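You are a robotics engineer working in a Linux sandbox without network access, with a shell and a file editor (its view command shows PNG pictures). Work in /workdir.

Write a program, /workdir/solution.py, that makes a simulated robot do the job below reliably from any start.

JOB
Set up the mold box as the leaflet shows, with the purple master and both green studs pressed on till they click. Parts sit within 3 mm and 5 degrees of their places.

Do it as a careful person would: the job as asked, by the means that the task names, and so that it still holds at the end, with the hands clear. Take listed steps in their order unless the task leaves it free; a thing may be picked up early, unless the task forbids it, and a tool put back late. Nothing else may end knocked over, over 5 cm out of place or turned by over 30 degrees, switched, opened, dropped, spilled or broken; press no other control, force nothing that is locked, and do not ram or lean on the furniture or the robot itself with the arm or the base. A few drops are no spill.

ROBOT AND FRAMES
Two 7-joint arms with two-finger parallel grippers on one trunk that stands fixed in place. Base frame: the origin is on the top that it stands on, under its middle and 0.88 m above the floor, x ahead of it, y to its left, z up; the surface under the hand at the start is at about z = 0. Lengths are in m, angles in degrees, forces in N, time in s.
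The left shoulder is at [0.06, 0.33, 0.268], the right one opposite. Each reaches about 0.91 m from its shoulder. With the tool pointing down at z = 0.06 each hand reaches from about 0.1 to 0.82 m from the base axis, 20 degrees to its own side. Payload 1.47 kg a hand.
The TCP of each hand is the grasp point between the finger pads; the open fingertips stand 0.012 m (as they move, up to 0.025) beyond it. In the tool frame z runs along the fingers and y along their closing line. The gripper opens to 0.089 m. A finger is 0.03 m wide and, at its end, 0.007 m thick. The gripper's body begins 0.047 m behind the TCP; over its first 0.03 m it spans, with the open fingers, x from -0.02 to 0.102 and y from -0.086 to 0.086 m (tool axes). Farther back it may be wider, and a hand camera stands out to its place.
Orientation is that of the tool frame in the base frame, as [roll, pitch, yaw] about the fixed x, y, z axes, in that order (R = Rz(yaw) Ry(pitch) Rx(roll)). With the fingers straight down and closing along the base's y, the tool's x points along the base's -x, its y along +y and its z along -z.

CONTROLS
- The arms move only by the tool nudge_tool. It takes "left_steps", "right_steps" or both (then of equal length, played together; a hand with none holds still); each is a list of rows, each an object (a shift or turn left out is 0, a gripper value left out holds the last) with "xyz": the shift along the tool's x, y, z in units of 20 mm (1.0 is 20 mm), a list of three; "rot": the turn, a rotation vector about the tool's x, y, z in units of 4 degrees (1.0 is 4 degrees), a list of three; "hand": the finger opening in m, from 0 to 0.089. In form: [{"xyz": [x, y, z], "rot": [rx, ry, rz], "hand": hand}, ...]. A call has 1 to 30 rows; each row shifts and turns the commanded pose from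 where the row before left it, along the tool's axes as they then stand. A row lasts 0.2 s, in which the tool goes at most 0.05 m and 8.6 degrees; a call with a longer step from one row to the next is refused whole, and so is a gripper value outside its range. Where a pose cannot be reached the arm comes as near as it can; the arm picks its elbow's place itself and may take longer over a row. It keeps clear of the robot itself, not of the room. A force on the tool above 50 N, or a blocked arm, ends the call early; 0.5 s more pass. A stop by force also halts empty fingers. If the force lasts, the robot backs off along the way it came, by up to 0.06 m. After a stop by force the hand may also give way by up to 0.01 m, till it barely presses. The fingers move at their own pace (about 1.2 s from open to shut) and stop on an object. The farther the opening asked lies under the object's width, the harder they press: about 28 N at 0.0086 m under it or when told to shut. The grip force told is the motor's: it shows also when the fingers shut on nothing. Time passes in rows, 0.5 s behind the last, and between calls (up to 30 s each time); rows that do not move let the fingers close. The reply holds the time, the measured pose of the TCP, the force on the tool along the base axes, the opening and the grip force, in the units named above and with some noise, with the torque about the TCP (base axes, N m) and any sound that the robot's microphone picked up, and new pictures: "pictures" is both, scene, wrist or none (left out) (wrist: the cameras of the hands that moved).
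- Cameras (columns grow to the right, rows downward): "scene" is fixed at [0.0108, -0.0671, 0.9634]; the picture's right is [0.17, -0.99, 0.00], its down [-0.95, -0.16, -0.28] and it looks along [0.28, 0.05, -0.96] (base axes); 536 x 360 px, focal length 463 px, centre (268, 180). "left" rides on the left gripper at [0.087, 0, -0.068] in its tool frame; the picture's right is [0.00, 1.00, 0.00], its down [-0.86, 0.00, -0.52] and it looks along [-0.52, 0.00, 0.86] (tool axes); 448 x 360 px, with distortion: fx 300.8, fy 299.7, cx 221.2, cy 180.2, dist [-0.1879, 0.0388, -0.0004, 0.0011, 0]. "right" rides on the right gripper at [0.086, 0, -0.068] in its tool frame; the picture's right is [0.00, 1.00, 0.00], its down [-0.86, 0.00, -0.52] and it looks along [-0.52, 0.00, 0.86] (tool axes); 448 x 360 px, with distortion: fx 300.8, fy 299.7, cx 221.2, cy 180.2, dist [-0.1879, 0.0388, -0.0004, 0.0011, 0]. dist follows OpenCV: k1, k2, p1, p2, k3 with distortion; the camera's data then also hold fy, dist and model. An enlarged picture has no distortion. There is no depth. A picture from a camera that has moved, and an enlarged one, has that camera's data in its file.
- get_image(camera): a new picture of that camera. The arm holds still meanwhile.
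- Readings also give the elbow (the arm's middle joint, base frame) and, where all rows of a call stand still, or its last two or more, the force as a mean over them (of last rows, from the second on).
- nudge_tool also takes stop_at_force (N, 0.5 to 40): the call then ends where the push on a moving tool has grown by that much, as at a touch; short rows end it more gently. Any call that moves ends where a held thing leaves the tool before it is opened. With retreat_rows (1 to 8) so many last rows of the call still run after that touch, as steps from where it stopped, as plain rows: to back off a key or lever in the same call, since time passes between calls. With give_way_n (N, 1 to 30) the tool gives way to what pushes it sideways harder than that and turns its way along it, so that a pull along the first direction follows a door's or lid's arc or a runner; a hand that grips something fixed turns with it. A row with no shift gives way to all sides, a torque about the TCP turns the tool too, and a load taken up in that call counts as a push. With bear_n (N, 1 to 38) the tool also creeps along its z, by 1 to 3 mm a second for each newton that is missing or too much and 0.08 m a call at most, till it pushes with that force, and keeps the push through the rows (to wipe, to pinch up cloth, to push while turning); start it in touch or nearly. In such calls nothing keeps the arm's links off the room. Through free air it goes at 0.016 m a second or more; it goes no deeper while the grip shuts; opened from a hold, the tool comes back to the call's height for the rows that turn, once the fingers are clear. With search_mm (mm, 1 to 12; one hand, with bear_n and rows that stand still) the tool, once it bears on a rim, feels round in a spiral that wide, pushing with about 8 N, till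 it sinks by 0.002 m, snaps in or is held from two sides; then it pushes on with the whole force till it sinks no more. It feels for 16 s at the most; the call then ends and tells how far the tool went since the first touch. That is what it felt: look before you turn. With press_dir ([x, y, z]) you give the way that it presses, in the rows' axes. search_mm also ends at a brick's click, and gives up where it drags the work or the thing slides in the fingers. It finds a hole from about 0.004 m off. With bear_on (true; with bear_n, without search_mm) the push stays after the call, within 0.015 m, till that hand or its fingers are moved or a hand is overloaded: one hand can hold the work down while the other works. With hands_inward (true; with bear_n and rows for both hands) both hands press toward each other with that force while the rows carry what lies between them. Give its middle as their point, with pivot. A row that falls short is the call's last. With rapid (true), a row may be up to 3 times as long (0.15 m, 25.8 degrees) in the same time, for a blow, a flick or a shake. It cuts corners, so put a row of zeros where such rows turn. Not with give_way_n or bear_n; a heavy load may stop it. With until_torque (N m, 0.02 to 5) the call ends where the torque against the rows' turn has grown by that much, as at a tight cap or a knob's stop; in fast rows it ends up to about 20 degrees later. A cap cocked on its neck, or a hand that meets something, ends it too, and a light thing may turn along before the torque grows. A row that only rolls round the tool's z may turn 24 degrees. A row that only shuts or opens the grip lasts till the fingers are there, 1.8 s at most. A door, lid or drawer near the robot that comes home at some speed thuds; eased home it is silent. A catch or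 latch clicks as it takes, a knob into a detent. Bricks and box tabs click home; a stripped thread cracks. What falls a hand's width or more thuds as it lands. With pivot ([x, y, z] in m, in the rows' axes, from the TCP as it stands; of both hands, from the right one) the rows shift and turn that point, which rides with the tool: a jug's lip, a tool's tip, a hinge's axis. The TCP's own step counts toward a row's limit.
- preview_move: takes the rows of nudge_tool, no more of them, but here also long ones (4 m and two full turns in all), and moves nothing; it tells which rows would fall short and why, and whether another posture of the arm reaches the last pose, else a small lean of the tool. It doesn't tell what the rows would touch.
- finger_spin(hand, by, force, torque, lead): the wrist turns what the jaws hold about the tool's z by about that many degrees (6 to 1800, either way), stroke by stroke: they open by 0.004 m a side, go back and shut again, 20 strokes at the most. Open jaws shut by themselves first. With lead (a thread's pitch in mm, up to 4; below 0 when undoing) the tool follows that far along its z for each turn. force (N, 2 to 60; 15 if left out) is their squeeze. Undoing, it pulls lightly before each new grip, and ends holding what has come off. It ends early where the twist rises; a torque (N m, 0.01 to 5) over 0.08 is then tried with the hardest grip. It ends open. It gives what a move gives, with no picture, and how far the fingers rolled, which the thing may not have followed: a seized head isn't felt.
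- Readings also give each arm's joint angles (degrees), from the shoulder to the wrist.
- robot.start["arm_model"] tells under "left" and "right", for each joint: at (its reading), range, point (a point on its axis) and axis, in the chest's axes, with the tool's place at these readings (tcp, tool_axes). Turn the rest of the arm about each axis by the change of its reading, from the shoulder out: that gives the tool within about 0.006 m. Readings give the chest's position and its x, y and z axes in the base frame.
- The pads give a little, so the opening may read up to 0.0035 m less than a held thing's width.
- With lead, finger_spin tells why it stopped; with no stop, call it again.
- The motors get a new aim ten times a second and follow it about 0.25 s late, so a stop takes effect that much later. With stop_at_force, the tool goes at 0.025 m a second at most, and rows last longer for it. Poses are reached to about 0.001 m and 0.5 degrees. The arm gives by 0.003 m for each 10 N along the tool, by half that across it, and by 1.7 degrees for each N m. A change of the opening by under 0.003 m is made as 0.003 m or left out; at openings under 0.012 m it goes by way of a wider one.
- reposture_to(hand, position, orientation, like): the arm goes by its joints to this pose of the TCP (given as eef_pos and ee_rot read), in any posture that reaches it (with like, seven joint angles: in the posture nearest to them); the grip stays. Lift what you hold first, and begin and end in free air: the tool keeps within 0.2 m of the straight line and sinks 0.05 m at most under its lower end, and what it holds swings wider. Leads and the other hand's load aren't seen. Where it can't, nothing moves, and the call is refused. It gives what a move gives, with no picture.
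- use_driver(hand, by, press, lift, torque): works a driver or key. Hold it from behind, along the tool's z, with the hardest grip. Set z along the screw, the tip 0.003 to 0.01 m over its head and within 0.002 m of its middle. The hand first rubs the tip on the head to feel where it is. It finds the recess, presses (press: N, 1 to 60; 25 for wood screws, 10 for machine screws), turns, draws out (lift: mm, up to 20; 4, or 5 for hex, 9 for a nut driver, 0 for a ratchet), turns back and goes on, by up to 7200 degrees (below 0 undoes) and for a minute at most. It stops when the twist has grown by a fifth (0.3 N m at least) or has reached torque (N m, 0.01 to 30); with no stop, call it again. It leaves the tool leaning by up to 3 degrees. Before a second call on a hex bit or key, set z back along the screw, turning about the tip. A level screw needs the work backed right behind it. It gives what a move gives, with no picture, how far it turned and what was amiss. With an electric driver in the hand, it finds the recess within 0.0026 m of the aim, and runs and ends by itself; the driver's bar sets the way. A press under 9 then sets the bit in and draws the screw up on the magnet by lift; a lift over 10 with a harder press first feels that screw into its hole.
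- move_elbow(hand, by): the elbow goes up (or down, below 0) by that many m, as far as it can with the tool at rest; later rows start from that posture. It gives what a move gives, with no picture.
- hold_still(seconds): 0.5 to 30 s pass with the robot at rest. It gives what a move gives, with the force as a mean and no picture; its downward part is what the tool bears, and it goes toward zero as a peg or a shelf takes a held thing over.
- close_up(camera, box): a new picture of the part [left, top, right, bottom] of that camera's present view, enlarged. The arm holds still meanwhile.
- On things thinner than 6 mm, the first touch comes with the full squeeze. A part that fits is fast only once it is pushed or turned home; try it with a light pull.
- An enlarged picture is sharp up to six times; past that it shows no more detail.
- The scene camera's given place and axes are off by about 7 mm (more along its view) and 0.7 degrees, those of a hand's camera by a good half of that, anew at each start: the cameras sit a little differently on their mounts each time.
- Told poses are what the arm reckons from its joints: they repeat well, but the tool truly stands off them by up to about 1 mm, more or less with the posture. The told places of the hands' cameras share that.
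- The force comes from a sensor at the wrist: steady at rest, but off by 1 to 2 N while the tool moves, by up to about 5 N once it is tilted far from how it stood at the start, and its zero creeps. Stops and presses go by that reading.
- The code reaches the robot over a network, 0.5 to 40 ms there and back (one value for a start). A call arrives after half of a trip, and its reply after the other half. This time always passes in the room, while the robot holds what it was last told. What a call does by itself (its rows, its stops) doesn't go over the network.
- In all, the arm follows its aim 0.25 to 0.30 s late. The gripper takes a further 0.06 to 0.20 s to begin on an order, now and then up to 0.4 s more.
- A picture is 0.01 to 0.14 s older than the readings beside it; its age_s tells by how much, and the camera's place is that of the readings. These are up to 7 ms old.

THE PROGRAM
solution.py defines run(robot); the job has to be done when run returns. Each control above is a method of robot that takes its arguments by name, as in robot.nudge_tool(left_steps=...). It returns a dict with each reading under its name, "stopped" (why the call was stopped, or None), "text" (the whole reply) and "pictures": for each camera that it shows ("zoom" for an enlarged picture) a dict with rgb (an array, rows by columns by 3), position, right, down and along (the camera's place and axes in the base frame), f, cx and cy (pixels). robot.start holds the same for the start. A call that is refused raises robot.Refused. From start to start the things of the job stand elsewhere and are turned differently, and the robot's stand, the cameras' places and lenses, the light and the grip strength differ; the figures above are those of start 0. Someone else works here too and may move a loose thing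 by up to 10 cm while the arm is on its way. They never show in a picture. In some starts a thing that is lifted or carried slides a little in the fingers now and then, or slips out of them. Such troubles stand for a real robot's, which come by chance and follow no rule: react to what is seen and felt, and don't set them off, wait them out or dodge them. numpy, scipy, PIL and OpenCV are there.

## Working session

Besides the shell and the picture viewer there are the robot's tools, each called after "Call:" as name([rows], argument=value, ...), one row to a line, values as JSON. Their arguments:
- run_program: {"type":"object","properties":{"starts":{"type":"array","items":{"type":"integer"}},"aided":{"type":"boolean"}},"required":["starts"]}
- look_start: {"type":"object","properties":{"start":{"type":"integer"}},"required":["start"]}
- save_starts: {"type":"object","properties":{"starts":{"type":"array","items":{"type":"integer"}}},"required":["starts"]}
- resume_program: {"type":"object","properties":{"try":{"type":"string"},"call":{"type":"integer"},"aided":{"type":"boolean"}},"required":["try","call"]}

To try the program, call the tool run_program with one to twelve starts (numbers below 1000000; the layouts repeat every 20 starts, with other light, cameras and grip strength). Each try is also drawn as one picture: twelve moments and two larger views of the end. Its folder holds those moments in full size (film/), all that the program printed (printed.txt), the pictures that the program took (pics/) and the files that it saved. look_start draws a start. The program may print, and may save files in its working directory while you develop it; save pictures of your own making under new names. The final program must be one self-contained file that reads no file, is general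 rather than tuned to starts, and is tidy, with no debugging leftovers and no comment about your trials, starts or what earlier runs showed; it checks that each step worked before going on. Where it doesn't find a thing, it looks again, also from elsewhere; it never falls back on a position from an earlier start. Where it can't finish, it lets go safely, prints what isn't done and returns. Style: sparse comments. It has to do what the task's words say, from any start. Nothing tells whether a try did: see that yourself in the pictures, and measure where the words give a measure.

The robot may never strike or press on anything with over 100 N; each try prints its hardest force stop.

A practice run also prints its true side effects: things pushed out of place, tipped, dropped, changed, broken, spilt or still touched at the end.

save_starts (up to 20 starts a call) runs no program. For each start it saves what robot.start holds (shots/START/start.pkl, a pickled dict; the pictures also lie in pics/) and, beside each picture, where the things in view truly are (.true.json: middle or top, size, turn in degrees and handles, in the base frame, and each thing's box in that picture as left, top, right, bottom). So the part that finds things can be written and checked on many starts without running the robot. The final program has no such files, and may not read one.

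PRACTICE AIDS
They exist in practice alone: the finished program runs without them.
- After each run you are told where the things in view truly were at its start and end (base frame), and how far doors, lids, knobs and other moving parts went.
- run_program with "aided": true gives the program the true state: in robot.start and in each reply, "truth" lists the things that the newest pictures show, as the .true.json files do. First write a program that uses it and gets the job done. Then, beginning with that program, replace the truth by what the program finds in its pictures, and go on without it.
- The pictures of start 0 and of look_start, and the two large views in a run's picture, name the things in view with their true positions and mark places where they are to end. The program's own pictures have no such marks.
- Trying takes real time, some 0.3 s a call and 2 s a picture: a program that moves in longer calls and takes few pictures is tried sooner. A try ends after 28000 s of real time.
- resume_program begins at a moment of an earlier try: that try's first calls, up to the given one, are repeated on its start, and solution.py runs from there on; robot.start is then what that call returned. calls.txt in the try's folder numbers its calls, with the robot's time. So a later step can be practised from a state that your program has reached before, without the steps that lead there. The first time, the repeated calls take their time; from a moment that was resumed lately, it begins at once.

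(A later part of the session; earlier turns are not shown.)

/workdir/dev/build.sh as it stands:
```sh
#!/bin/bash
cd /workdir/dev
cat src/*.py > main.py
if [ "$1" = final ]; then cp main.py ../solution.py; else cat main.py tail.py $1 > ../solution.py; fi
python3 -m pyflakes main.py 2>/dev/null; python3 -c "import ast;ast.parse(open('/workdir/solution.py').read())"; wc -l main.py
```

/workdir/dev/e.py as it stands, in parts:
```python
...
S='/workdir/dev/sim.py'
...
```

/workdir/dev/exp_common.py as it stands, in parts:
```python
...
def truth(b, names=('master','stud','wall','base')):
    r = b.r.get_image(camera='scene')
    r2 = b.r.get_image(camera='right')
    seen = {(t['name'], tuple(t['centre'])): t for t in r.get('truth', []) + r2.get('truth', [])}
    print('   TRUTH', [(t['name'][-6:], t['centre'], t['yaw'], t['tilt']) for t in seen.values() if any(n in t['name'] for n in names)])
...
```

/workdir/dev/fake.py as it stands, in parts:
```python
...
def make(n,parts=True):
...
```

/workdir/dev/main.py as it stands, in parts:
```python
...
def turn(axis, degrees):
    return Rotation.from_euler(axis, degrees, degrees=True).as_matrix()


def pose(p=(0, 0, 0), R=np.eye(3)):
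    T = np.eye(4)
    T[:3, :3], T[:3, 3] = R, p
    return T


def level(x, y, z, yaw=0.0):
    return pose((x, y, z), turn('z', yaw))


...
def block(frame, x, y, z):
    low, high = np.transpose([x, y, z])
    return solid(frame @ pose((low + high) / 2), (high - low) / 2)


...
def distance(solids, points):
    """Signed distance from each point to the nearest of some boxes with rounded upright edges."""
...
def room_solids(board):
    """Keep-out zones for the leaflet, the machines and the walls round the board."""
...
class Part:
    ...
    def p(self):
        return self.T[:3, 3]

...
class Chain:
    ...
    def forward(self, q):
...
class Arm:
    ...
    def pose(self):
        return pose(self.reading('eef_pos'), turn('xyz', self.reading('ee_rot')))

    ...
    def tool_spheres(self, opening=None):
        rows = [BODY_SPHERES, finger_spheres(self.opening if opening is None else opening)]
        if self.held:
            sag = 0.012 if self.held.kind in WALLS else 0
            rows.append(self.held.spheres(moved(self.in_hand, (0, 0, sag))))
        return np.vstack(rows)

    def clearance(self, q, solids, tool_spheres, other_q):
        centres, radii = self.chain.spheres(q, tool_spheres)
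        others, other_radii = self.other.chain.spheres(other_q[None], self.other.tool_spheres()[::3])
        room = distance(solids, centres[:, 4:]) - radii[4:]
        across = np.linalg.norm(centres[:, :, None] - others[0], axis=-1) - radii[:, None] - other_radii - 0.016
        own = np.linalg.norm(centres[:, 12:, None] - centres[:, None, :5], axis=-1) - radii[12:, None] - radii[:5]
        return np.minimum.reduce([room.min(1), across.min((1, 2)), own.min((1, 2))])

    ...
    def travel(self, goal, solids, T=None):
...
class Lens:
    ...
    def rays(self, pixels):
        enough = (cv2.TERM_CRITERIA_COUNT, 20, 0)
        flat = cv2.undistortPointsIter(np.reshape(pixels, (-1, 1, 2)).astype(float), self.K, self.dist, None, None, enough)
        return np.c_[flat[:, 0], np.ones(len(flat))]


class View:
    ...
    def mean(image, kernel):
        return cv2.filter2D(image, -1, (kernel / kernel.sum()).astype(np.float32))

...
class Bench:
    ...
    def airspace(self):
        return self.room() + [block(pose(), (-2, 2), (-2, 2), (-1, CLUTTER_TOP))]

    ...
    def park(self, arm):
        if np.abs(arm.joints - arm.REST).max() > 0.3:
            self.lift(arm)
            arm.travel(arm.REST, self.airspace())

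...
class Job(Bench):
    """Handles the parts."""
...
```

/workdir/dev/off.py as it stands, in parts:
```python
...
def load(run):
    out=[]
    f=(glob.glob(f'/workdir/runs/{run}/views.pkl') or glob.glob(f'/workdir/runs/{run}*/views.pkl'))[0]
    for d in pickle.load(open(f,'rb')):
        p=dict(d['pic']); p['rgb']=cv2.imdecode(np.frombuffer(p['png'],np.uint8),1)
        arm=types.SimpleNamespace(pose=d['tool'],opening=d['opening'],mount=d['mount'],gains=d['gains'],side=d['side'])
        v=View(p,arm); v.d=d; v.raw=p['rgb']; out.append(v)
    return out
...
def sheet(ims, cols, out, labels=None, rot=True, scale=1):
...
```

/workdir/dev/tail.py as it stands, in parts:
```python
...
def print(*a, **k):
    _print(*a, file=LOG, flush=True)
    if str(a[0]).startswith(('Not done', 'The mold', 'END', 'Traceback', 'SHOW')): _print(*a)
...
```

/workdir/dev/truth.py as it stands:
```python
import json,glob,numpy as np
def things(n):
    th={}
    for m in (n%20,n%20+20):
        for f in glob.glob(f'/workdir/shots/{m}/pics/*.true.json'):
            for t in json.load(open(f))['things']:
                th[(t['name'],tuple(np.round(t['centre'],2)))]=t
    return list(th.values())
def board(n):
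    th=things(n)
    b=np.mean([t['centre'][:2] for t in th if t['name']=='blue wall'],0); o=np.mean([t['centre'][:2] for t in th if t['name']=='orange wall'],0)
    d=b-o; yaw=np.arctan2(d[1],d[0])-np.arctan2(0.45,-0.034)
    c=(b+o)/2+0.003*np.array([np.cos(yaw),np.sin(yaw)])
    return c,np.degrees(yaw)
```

View /workdir/v/a.png

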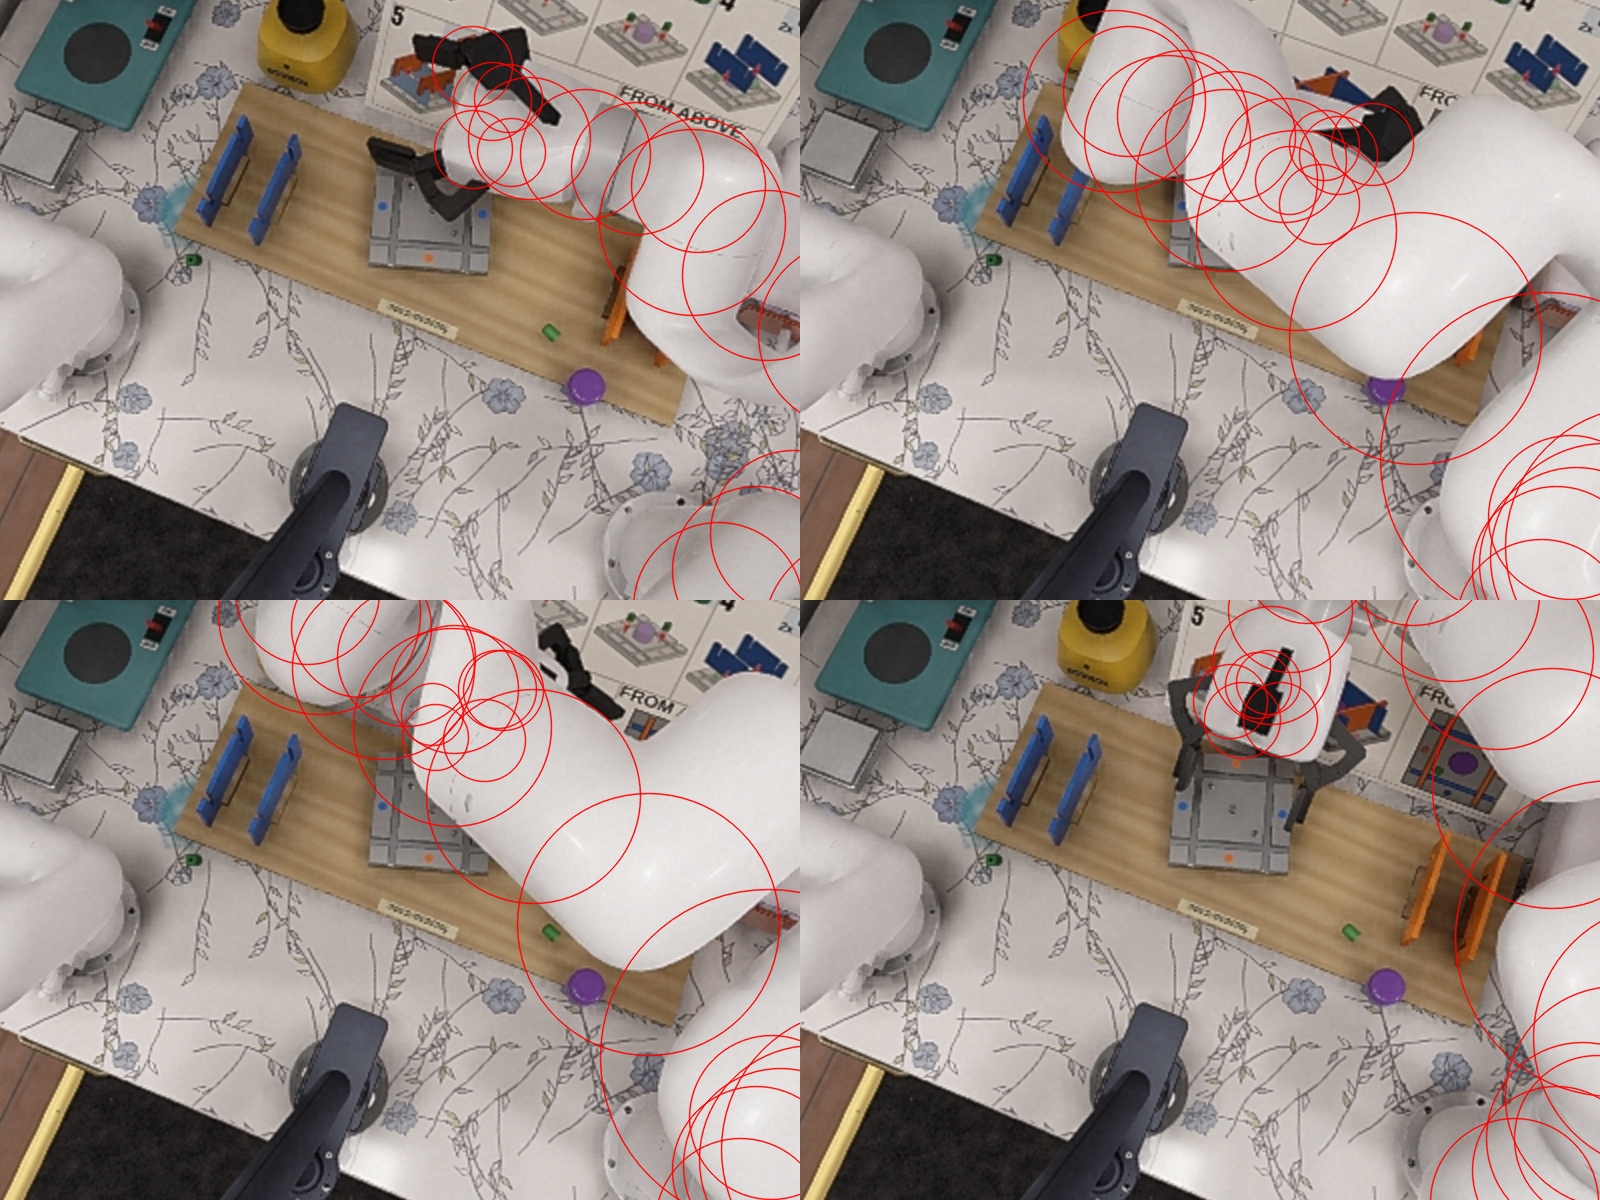

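```bash
cd /workdir/dev; cat > x_wrist.py <<'EOF'

def run(robot):
    j = Job(robot); j.board = level(0.285, -0.01, 0)
    left, right = j.arms
    j.park(left); j.park(right)
    out = []
    def shot():
        pic = robot.get_image(camera='scene')['pictures']['scene']
        out.append((dict(pic), right.joints))
        return pic
    pic = shot()
    R = np.transpose([pic['right'], pic['down'], pic['along']])
    rng = np.random.default_rng(3)
    q = rng.uniform(*np.radians([[0, -50, -110, 30, -135, 0, -170], [130, 80, 110, 170, 135, 150, 170]]), (60000, 7))
    P = right.chain.forward(q)[0]
    loc = (P - pic['position']) @ R
    uv = np.abs(loc[..., :2] / loc[..., 2:]) * pic['f'] / (268, 180)
    ok = (uv[:, 4].max(1) < 0.6) & (uv[:, 3].max(1) < 0.85)
    q = q[ok]
    q = q[right.clearance(q, j.airspace(), right.tool_spheres(), left.joints) > 0.05][:70]
    print('SHOW', len(q))
    q = list(q)
    while q:
        k = int(np.argmin([np.linalg.norm((x - right.joints) * right.EFFORT) for x in q]))
        try:
            right.travel(q.pop(k), [(T, h + 0.02, r) for T, h, r in j.airspace()])
            shot()
        except Setback as e:
            print(e)
    pickle.dump(out, open('wrist.pkl', 'wb'))
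EOF
./build.sh x_wrist.py
```

```text
1609 main.py
```

Call:
run_program(starts=[18])

```text
start 18: the program ran to its end; ended at 220 s after 176 calls; force stops 0; side effects: none; picture: runs/022_start18/film.png
truly, at the start (base frame, m): grooved base middle [0.31, 0.018, 0.022], turned 17.0 degrees; blue wall middle [0.265, 0.245, 0.036], turned 0.0 degrees; orange wall middle [0.299, -0.205, 0.036], turned 0.0 degrees; blue wall middle [0.265, 0.185, 0.036], turned 0.0 degrees; orange wall middle [0.299, -0.265, 0.036], turned 0.0 degrees; paperweight master middle [0.188, -0.2, 0.023], turned -56.0 degrees; locating stud middle [0.165, 0.243, 0.009], turned -173.0 degrees; locating stud middle [0.232, -0.148, 0.016], turned 65.0 degrees; mold box leaflet middle [0.505, -0.07, 0.133], turned -90.0 degrees; paint shaker rubber cup middle [0.453, 0.23, 0.082], slid to -0.0 (shut 0.0, open 0.004); paint shaker plug middle [0.673, 0.15, 0.24], turned -90.0 degrees; ultraviolet lamp middle [0.418, -0.42, 0.048], turned -90.0 degrees; paint shaker middle [0.453, 0.23, 0.035], turned -90.0 degrees; resin stirrer head middle [0.396, 0.45, 0.299], slid to 0.0 (shut 0.0, open 0.11); mold making board middle [0.285, -0.01, 0.01], turned -90.0 degrees; ultraviolet lamp tray middle [0.375, -0.42, 0.019], slid to 0.0 (shut 0.0, open 0.13)
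truly, at the end (base frame, m): grooved base middle [0.31, 0.018, 0.022], turned 17.0 degrees; blue wall middle [0.265, 0.245, 0.036], turned 0.0 degrees; orange wall middle [0.299, -0.205, 0.036], turned 0.0 degrees; blue wall middle [0.265, 0.185, 0.036], turned 0.0 degrees; orange wall middle [0.299, -0.265, 0.036], turned 0.0 degrees; locating stud middle [0.165, 0.243, 0.009], turned -173.0 degrees; ink bottle middle [0.567, -0.252, 0.578], turned -100.0 degrees; mold box leaflet middle [0.505, -0.07, 0.133], turned -90.0 degrees; ink bottle middle [0.569, -0.304, 0.578], turned -58.0 degrees; paint shaker plug middle [0.673, 0.15, 0.24], turned -90.0 degrees; ink bottle middle [0.568, -0.35, 0.578], turned -110.0 degrees; ink bottle middle [0.565, -0.397, 0.578], turned -108.0 degrees; mold making board middle [0.285, -0.01, 0.01], turned -90.0 degrees; resin stirrer head middle [0.396, 0.45, 0.299], slid to 0.0 (shut 0.0, open 0.11); paint shaker rubber cup middle [0.453, 0.23, 0.082], slid to -0.0 (shut 0.0, open 0.004); ink bottle middle [0.567, -0.445, 0.578], turned -112.0 degrees
truly, parts that move: paint shaker rubber cup slides from 0 (shut) to 4 (open) mm: -0 at the start, -0 to -0 on the way, -0 at the end; resin stirrer head slides from 0 (shut) to 110 (open) mm: 0 at the start, 0 to 0 on the way, 0 at the end; ultraviolet lamp tray slides from 0 (shut) to 130 (open) mm: 0 at the start, 0 to 0 on the way, 0 at the end; resin stirrer paddle turns from 0 (shut) to 360 (open) degrees: 0 at the start, 0 to 0 on the way, 0 at the end; resin stirrer power switch turns from 0 (shut) to 40 (open) degrees: -0 at the start, -0 to -0 on the way, -0 at the end; resin bench first stack first drawer slides from 0 (shut) to 380 (open) mm: 0 at the start, 0 to 0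 on the way, 0 at the end
SHOW 70
```

```bash
cd /workdir/dev; cat > carve.py <<'EOF'
from fake import *
from off import sheet
from scipy import ndimage
out=pickle.load(open('/workdir/runs/022_start18/wrist.pkl','rb'))
j=make(18); ch=j.arms[1].chain
st=np.array([p['rgb'] for p,_ in out]).astype(np.float32)
bg=st[0]
masks=[]
for im in st[1:]:
    a,b=cv2.GaussianBlur(im,(0,0),1.0),cv2.GaussianBlur(bg,(0,0),1.0)
    ratio=np.log((a+8)/(b+8))
    hp=lambda x:(x-cv2.GaussianBlur(x,(0,0),3)).mean(-1)
    la,lb=hp(np.log(a+8)),hp(np.log(b+8))
    box=lambda x:cv2.GaussianBlur(x,(0,0),2.5)
    kept=box(la*lb)/(box(lb*lb)+2e-5)
    grey=np.ptp(a,axis=-1)<0.12*a.max(-1)
    fg=((kept<0.35)&grey)|((ratio.mean(-1)>0.12)&grey)
    fg=ndimage.binary_opening(ndimage.binary_closing(fg,iterations=1,border_value=1),iterations=4,border_value=1)
    masks.append(fg)
ims=[]
for k in (3,10,20,30,45,60):
    im=out[k+1][0]['rgb'].copy(); cv2.drawContours(im,cv2.findContours(masks[k].astype(np.uint8),cv2.RETR_LIST,cv2.CHAIN_APPROX_NONE)[0],-1,(255,0,0),1); ims.append(im)
sheet(ims,3,'/workdir/v/a.png',rot=False)
pickle.dump(masks,open('/workdir/v/masks.pkl','wb'))
EOF
python3 carve.py
```

```text
(no output)
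```

View /workdir/v/a.png

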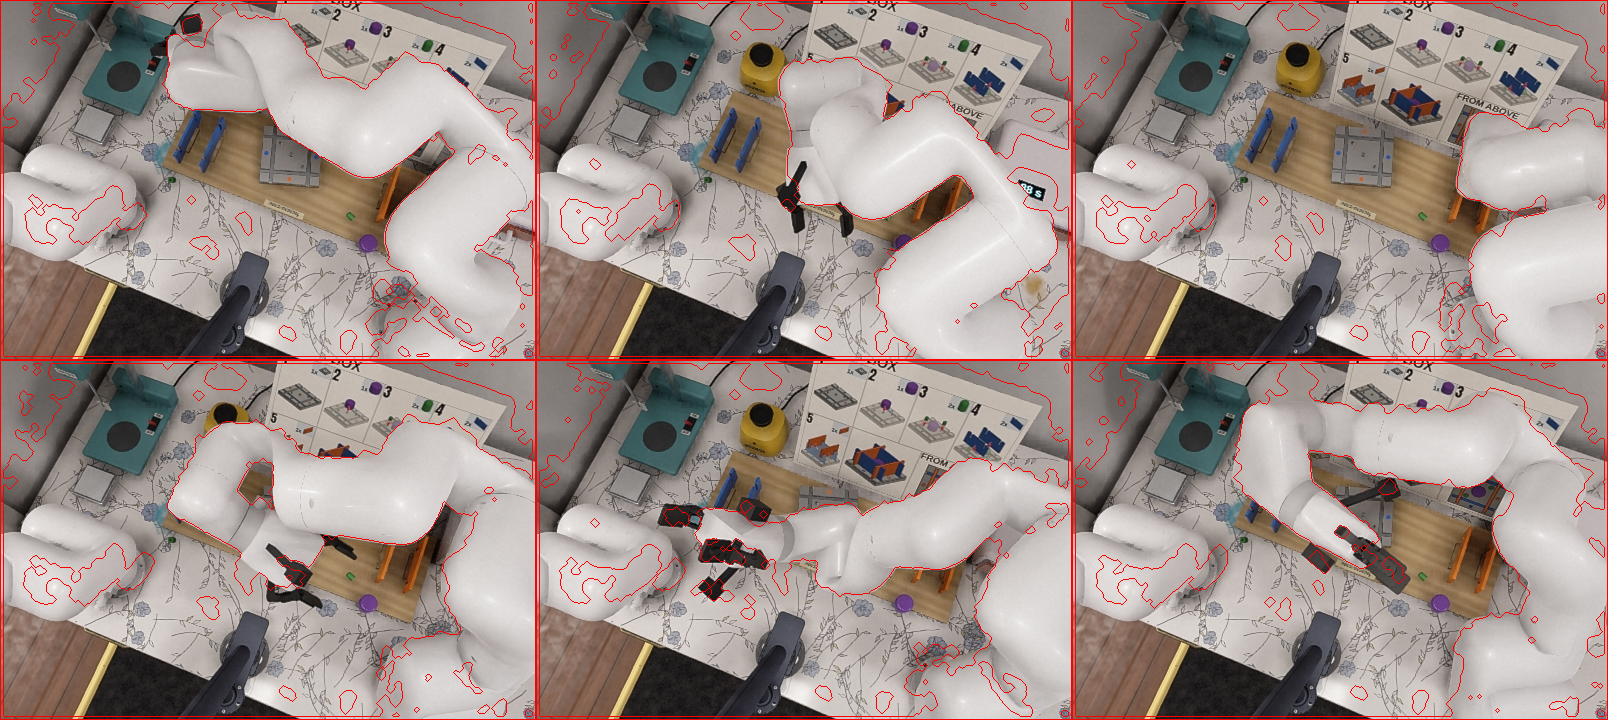

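```bash
cd /workdir/dev; cat > carve2.py <<'EOF'
from fake import *
from off import sheet
out=pickle.load(open('/workdir/runs/022_start18/wrist.pkl','rb'))[1:]
masks=pickle.load(open('/workdir/v/masks.pkl','rb'))
j=make(18); ch=j.arms[1].chain
q=np.array([q for _,q in out]); P,A,T=ch.forward(q); pic=out[0][0]
R=np.transpose([pic['right'],pic['down'],pic['along']])
LINKS={2:(1,2,1,(-0.1,0.32)),3:(2,2,3,(-0.2,0.12)),4:(4,4,3,(-0.45,-0.05)),5:(4,4,5,(-0.25,0.1)),6:(4,6,5,(-0.1,0.16))}
res={};ims=[]
for L,(o,u,v,(lo,hi)) in LINKS.items():
    g=np.stack(np.meshgrid(np.arange(lo,hi,0.005),np.arange(-0.15,0.15,0.005),np.arange(-0.15,0.15,0.005),indexing='ij'),-1)
    pts=g.reshape(-1,3); bad=np.zeros(len(pts)); seen=np.zeros(len(pts))
    for k in range(len(q)):
        F=np.array([A[k,u],A[k,v],np.cross(A[k,u],A[k,v])])
        loc=(P[k,o]+pts@F-pic['position'])@R
        px=(loc[:,:2]/loc[:,2:]*pic['f']+(pic['cx'],pic['cy'])).astype(int)
        ok=(px[:,0]>=0)&(px[:,0]<536)&(px[:,1]>=0)&(px[:,1]<360)&(loc[:,2]>0.05)
        seen+=ok; bad[ok]+=~masks[k][px[ok,1],px[ok,0]]
    keep=((bad<=np.maximum(3,0.05*seen))&(seen>10)).reshape(g.shape[:3]); res[L]=g[keep]
    for ax in (2,1):
        im=np.zeros((100,60),np.uint8); pr=keep.any(ax); im[:pr.shape[0]]=pr*200
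        im=cv2.cvtColor(cv2.resize(im,None,fx=4,fy=4,interpolation=cv2.INTER_NEAREST),cv2.COLOR_GRAY2RGB)
        for t in np.arange(-0.45,0.35,0.05):
            if lo-1e-6<=t<=hi: cv2.line(im,(0,int((t-lo)*800)+2),(240,int((t-lo)*800)+2),(255,0,0) if abs(t)<1e-6 else (0,90,200),1)
        for t in np.arange(-0.1,0.11,0.05): cv2.line(im,(int((t+0.15)*800)+2,0),(int((t+0.15)*800)+2,400),(255,0,0) if abs(t)<1e-6 else (0,90,200),1)
        ims.append(im)
    print(L,'next point',np.array([A[0,u],A[0,v],np.cross(A[0,u],A[0,v])])@(P[0,3 if L in(3,4) else 6]-P[0,o]))
sheet(ims[::2]+ims[1::2],5,'/workdir/v/a.png',[f'L{L} v' for L in LINKS]+[f'L{L} w' for L in LINKS],rot=False)
pickle.dump(res,open('/workdir/v/hull.pkl','wb'))
for a in j.arms:
    P,A,T=a.chain.forward(np.radians([[0,0,0,90,0,90,0]])); print(a.side,A[0].round(2).tolist(),(P[0]-P[0,0]).round(3).tolist())
EOF
python3 carve2.py
```

```text
2 next point [ 0.1346  0.1693 -0.3697]
3 next point [-0.     -0.0001 -0.0525]
4 next point [-0.3425 -0.     -0.0775]
5 next point [ 0.0421  0.     -0.1158]
6 next point [0.097 0.    0.076]
left [[0.0, 0.0, -1.0], [0.0, 1.0, 0.0], [0.0, -0.0, -1.0], [0.0, 1.0, -0.0], [-1.0, 0.0, -0.0], [0.0, 1.0, -0.0], [0.0, 0.0, 1.0]] [[0.0, 0.0, 0.0], [0.0, 0.0, 0.0], [0.0, -0.0, 0.293], [0.053, -0.0, 0.293], [0.395, -0.0, 0.371], [0.395, -0.0, 0.371], [0.471, -0.0, 0.274]]
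right [[0.0, 0.0, 1.0], [0.0, 1.0, 0.0], [-0.0, -0.0, 1.0], [0.0, 1.0, -0.0], [1.0, -0.0, 0.0], [0.0, 1.0, 0.0], [0.0, 0.0, -1.0]] [[0.0, 0.0, 0.0], [-0.0, 0.0, 0.0], [0.0, 0.0, 0.293], [0.053, -0.0, 0.293], [0.395, -0.0, 0.371], [0.395, -0.0, 0.371], [0.471, -0.0, 0.274]]
```

View /workdir/v/a.png

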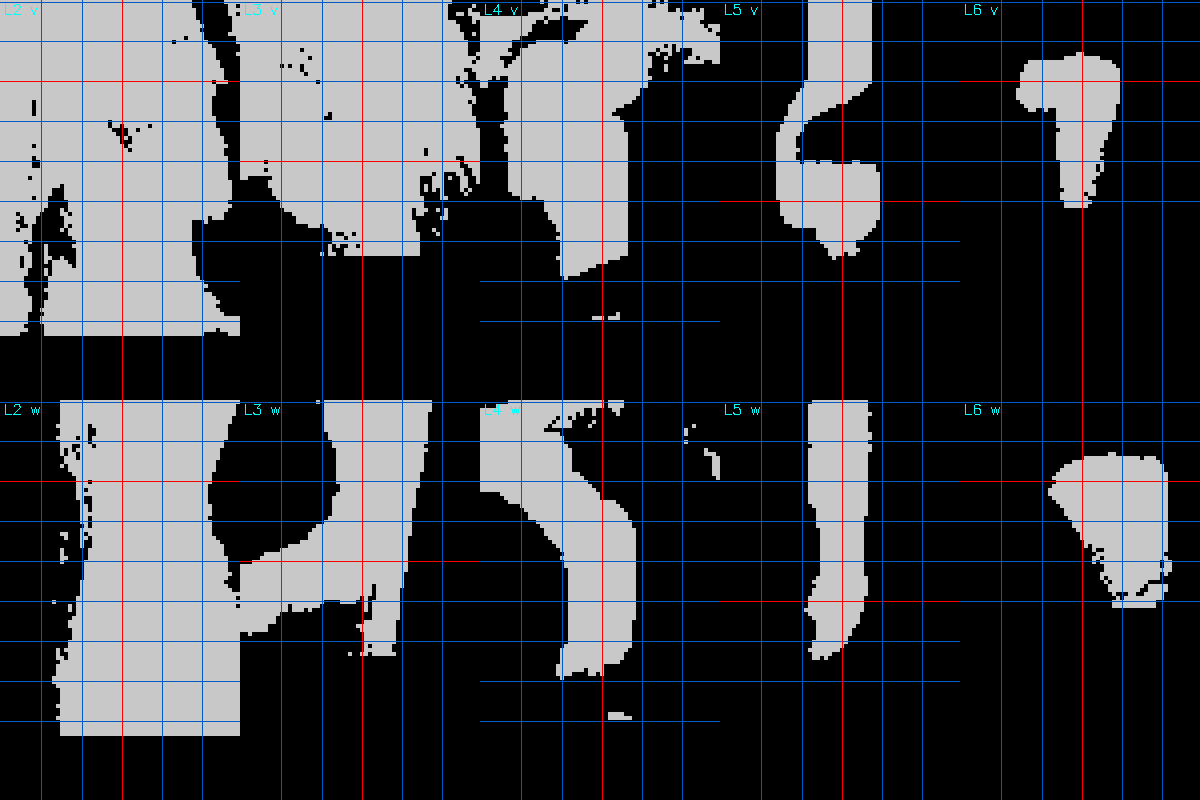

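```bash
cd /workdir/dev; cat > carve3.py <<'EOF'
from fake import *
from off import sheet
from scipy import ndimage
res=pickle.load(open('/workdir/v/hull.pkl','rb'))
j=make(18); ch=j.arms[1].chain
n=np.array([-math.cos(math.radians(36)),0,math.sin(math.radians(36))])
for q in ([25.7, 52.9, 29.9, 88.1, 18.6, 81.7, -136.0],[22,56,36,88,13,80,-133]):
    P,A,T=ch.forward(np.radians([q]))
    for L,(o,u,v) in {5:(4,4,5),6:(4,6,5)}.items():
        F=np.array([A[0,u],A[0,v],np.cross(A[0,u],A[0,v])]); W=P[0,o]+res[L]@F
        d=(W-(0.4085,0,0))@n; print(L,d.min().round(4),res[L][d.argmin()])
ims=[]
for L,us in ((6,(-0.025,0,0.025,0.05,0.08)),(5,(-0.15,-0.1,-0.06,0,0.025)),(4,(-0.36,-0.32,-0.28,-0.24,-0.2))):
    for u in us:
        p=res[L][np.abs(res[L][:,0]-u)<0.0026]; im=np.zeros((240,240,3),np.uint8)
        for _,v,w in p: cv2.rectangle(im,(int((v+.15)*800),int((w+.15)*800)),(int((v+.15)*800)+3,int((w+.15)*800)+3),(200,200,200),-1)
        for t in np.arange(-0.1,0.11,0.05):
            c=(255,0,0) if abs(t)<1e-6 else (0,90,200); k=int((t+.15)*800)+2
            cv2.line(im,(k,0),(k,240),c);cv2.line(im,(0,k),(240,k),c)
        cv2.putText(im,f'L{L} u={u}',(3,14),0,0.5,(0,255,255)); ims.append(im)
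sheet(ims,5,'/workdir/v/a.png',rot=False)
EOF
python3 carve3.py
```

```text
5 0.049 [ 0.025 -0.07   0.005]
6 0.0298 [-0.025 -0.02   0.09 ]
5 0.0443 [ 0.025 -0.07   0.005]
6 0.03 [-0.025 -0.02   0.09 ]
```

View /workdir/v/a.png

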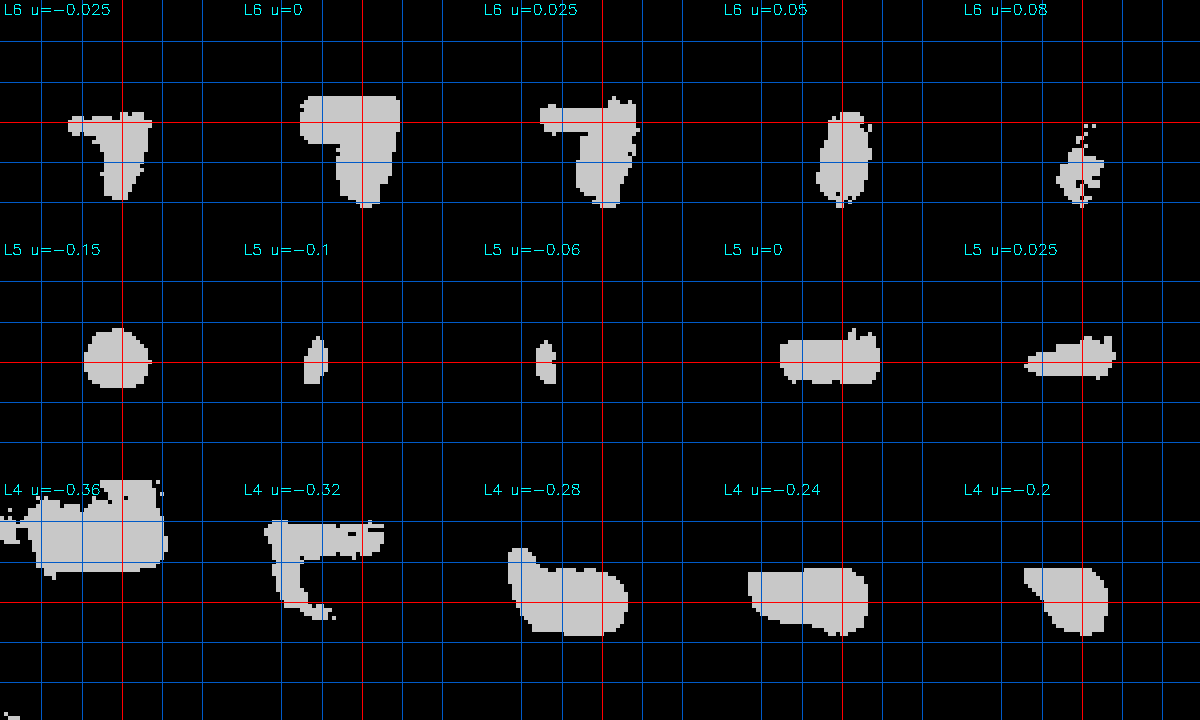

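```bash
cd /workdir/dev; cat > t5.py <<'EOF'
from off import *
vs=load('020_start18')
arm={v.d['side']:v.d['mount'] for v in vs}
sift=cv2.SIFT_create(); fs=[]
for v in vs:
    v.arm.mount=arm[v.d['side']]
    if 'dist' in v.d['pic']:
        k,d=sift.detectAndCompute(cv2.cvtColor(cv2.resize(v.raw,None,fx=2,fy=2),cv2.COLOR_RGB2GRAY),None)
        px=np.array([x.pt for x in k])/2-0.25; r=v.lens.rays(px)@v.T[:3,:3].T; fs.append((v,r/np.linalg.norm(r,axis=1,keepdims=True),d))
pts=[]
for (a,ra,da),(b,rb,db) in itertools.combinations(fs,2):
    if np.linalg.norm(a.eye-b.eye)<0.06: continue
    for m,n in cv2.BFMatcher().knnMatch(da,db,k=2):
        if m.distance<0.6*n.distance:
            u,w=ra[m.queryIdx],rb[m.trainIdx]
            t=np.linalg.lstsq(np.c_[u,-w],b.eye-a.eye,rcond=None)[0]
            p,q=a.eye+t[0]*u,b.eye+t[1]*w
            if t.min()>0.05 and np.linalg.norm(p-q)<0.002 and u@w<0.97: pts.append((p+q)/2)
pts=np.array(pts); s=pts[(pts[:,0]>0.39)&(pts[:,2]>0.015)&(pts[:,1]>-0.28)&(pts[:,1]<0.14)]
print(len(s))
for z in np.arange(0.02,0.28,0.03):
    k=s[np.abs(s[:,2]-z)<0.015]
    if len(k): print(round(z,2),len(k),np.median(k[:,0]-(0.4085+k[:,2]*math.tan(math.radians(36)))).round(4))
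EOF
python3 t5.py; python3 - <<'EOF'
import re
print(open('/workdir/runs/020_start18/printed.txt').read()[:600])
EOF
grep -h "leant" /workdir/runs/*/log.txt /workdir/runs/*/printed.txt | cut -c1-150
```

```text
429
0.02 53 -0.0046
0.05 246 -0.0093
0.08 49 -0.0171
0.11 80 -0.0215
0.14 1 -0.0218
The mold box is set up.
END calls 391 views 66 cpu 21

      #168 nudge_tool ['the right wrist leant on something, up to 13 N', 'stopped in row 15 (right hand): the arm was blocked; the commanded pose is n
      #194 nudge_tool ['the right wrist leant on something, up to 7 N']
```

```bash
cd /workdir/dev; cat > t7.py <<'EOF'
from off import *
import truth
sift=cv2.SIFT_create(); allp=[]
for run in ('020_start18','020_start3','020_start19','020_start7','020_start14','020_start6','019_start0','019_start1','019_start4','019_start9'):
    vs=load(run); n=int(run.split('start')[1]); c,yaw=truth.board(n)
    arm={v.d['side']:v.d['mount'] for v in vs}; fs=[]
    for v in vs:
        v.arm.mount=arm[v.d['side']]
        if 'dist' in v.d['pic']:
            k,d=sift.detectAndCompute(cv2.cvtColor(cv2.resize(v.raw,None,fx=2,fy=2),cv2.COLOR_RGB2GRAY),cv2.resize(v.free.astype(np.uint8),None,fx=2,fy=2))
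            px=np.array([x.pt for x in k])/2-0.25; r=v.lens.rays(px)@v.T[:3,:3].T; fs.append((v,r/np.linalg.norm(r,axis=1,keepdims=True),d))
    pts=[]
    for (a,ra,da),(b,rb,db) in itertools.combinations(fs,2):
        if np.linalg.norm(a.eye-b.eye)<0.06: continue
        for m,nn in cv2.BFMatcher().knnMatch(da,db,k=2):
            if m.distance<0.6*nn.distance:
                u,w=ra[m.queryIdx],rb[m.trainIdx]
                t=np.linalg.lstsq(np.c_[u,-w],b.eye-a.eye,rcond=None)[0]
                p,q=a.eye+t[0]*u,b.eye+t[1]*w
                if t.min()>0.1 and np.linalg.norm(p-q)<0.002 and u@w<0.97: pts.append((p+q)/2)
    pts=np.array(pts)-(*c,0); allp.append(pts)
    s=pts[(pts[:,0]>0.11)&(pts[:,2]>0.02)&(np.abs(pts[:,1]+0.07)<0.19)&(np.abs(pts[:,0]-0.13-0.53*pts[:,2])<0.03)]
    lf=[t for t in truth.things(n) if 'leaflet' in t['name']][0]
    print(run,len(s),np.polyfit(s[:,2],s[:,0],1).round(4),'zmax',s[:,2].max().round(2),'bbox front',round(lf['centre'][0]-0.0965-c[0],4))
print([round([t for t in truth.things(n) if 'leaflet' in t['name']][0]['centre'][0]-0.0965-truth.board(n)[0][0],3) for n in range(20)])
pts=np.vstack(allp); S=room_solids(pose()); S[0]=block(pose((0.121,-0.07,0),turn('y',27)),(0,0.2),(-0.235,0.235),(0,0.32))
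o=pts[(pts[:,2]>0.02)&(distance(S,pts)>0.002)&((np.abs(pts[:,0])>0.11)|(np.abs(pts[:,1])>0.3)|(pts[:,2]>0.09))]
print(len(o)); print(np.unique((o/0.01).round().astype(int),axis=0).tolist())
EOF
python3 t7.py
```

```text
020_start18 363 [0.52   0.1266] zmax 0.13 bbox front 0.1235
020_start3 449 [0.6078 0.1283] zmax 0.12 bbox front 0.136
020_start19 474 [0.5423 0.123 ] zmax 0.13 bbox front 0.1235
020_start7 630 [0.5238 0.1329] zmax 0.12 bbox front 0.1355
020_start14 679 [0.527  0.1459] zmax 0.12 bbox front 0.1518
020_start6 213 [0.5727 0.1394] zmax 0.12 bbox front 0.1418
019_start0 2305 [0.588  0.1224] zmax 0.17 bbox front 0.1255
019_start1 1305 [0.5627 0.1319] zmax 0.16 bbox front 0.1345
019_start4 282 [0.5095 0.154 ] zmax 0.11 bbox front 0.1545
019_start9 965 [0.5303 0.1486] zmax 0.13 bbox front 0.1478
[np.float64(0.126), np.float64(0.135), np.float64(0.126), np.float64(0.136), np.float64(0.154), np.float64(0.14), np.float64(0.142), np.float64(0.135), np.float64(0.129), np.float64(0.148), np.float64(0.146), np.float64(0.132), np.float64(0.154), np.float64(0.159), np.float64(0.152), np.float64(0.149), np.float64(0.129), np.float64(0.17), np.float64(0.123), np.float64(0.124)]
184
[[-26, -25, 3], [-24, 2, 4], [-22, -13, 9], [-22, -2, 4], [-22, -2, 5], [-21, -18, 8], [-21, -9, 5], [-21, -6, 2], [-21, -3, 4], [-19, -17, 5], [-18, -11, 5], [-17, -29, 2], [-16, 3, 10], [-15, -35, 2], [-15, 4, 3], [-14, -16, 11], [-14, -13, 2], [-14, -13, 4], [-14, -8, 2], [-14, -3, 5], [-14, -2, 2], [-14, -1, 9], [-14, 2, 2], [-14, 2, 3], [-14, 3, 2], [-14, 3, 15], [-13, -13, 2], [-13, -13, 3], [-13, -2, 2], [-13, -1, 3], [-13, -1, 8], [-13, 0, 3], [-13, 5, 3], [-12, -13, 4], [-12, -7, 9], [-12, -4, 3], [-12, 2, 3], [-12, 3, 3], [-12, 3, 9], [-12, 5, 5], [-12, 6, 3], [-12, 6, 7], [-11, 0, 12],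 [-11, 1, 3], [-11, 3, 2], [-11, 3, 3], [-11, 4, 7], [-11, 6, 8], [-11, 8, 10], [-9, -13, 11], [-9, -2, 11], [-8, 1, 10], [-7, -1, 10], [-6, 5, 11], [-5, -2, 15], [-3, -27, 12], [-3, 0, 10], [-3, 0, 11], [-3, 42, 2], [-1, -3, 14], [-1, -2, 13], [0, -26, 10], [0, 0, 14], [0, 2, 11], [0, 3, 12], [1, -15, 10], [1, 2, 11], [1, 3, 10], [2, 2, 12], [4, -33, 13], [4, -1, 20], [4, 3, 12], [6, -2, 11], [6, -1, 14], [7, -4, 17], [7, 0, 10], [7, 0, 25], [7, 3, 11], [8, -35, 13], [8, -14, 17], [8, 0, 25], [9, -15, 9], [10, -16, 12], [10, -3, 9], [10, -3, 12], [10, -2, 12], [11, -24, 20], [11, -18, 16], [11, -18, 18], [11, -17, 12], [11, 0, 6], [11, 6, 11], [12, -5, 8], [12, -1, 5], [12, 9, 5], [12, 11, 8], [13, -18, 12], [13, -17, 5], [13, -13, 2], [13, -5, 3], [13, -4, 2], [13, -4, 6], [13, -3, 7], [13, -2, 4], [13, 8, 3], [13, 8, 5], [13, 8, 7], [13, 12, 7], [13, 12, 8], [14, -11, 5], [14, -10, 5], [14, -10, 6], [14, -8, 5], [14, -8, 7], [14, -5, 4], [14, -4, 5], [14, -2, 5], [14, -1, 4], [14, -1, 5], [14, 0, 6], [14, 3, 6], [14, 6, 4], [14, 6, 5], [14, 7, 4], [14, 7, 5], [14, 8, 5], [14, 9, 8], [14, 10, 4], [14, 10, 9], [14, 11, 9], [14, 12, 5], [14, 12, 9], [14, 12, 10], [14, 13, 5], [15, -11, 7], [15, -8, 6], [15, -3, 8], [15, 9, 6], [15, 9, 9], [15, 9, 11], [15, 11, 7], [15, 12, 7], [15, 13, 6], [15, 13, 7], [16, 7, 8], [16, 12, 7]]
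```

```bash
cd /workdir/dev; cat >> t7.py <<'EOF'
print([[t for t in truth.things(n) if 'leaflet' in t['name']][0]['yaw'] for n in range(20)])
print([round([t for t in truth.things(n) if 'leaflet' in t['name']][0]['centre'][1]-truth.board(n)[0][1],3) for n in range(20)])
for p in allp:
    s=p[(p[:,0]>0.11)&(p[:,2]>0.02)&(np.abs(p[:,1]+0.07)<0.21)&(np.abs(p[:,0]-0.13-0.53*p[:,2])<0.035)]
    f=least_squares(lambda x:s[:,0]-x[0]-x[1]*s[:,2]-x[2]*(s[:,1]+0.07),[0.13,0.53,0],loss='cauchy',f_scale=0.002)
    print(f.x.round(4),(np.abs(f.fun)>0.006).sum(),len(s),(distance(S,s)>0.002).sum())
EOF
python3 t7.py | tail -12
```

```text
[-90.0, -91.0, -90.0, -88.0, -90.0, -89.0, -91.0, -88.0, -90.0, -92.0, -91.0, -89.0, -92.0, -87.0, -87.0, -88.0, -90.0, -89.0, -90.0, -90.0]
[np.float64(-0.089), np.float64(-0.073), np.float64(-0.072), np.float64(-0.06), np.float64(-0.068), np.float64(-0.074), np.float64(-0.083), np.float64(-0.063), np.float64(-0.064), np.float64(-0.07), np.float64(-0.078), np.float64(-0.069), np.float64(-0.07), np.float64(-0.086), np.float64(-0.07), np.float64(-0.062), np.float64(-0.049), np.float64(-0.067), np.float64(-0.06), np.float64(-0.06)]
[ 0.1233  0.5378 -0.0066] 88 409 20
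[ 0.1343  0.5733 -0.039 ] 0 526 0
[ 0.1228  0.5408 -0.0048] 32 482 12
[ 0.1329  0.5738 -0.049 ] 31 662 2
[ 0.1478  0.5826 -0.0552] 15 685 0
[0.1374 0.5884 0.018 ] 3 215 0
[ 0.123   0.5743 -0.003 ] 136 2388 13
[0.131  0.5738 0.0086] 30 1335 2
[ 0.1546  0.5056 -0.0132] 43 301 1
[0.1436 0.5815 0.0355] 10 1031 0
```

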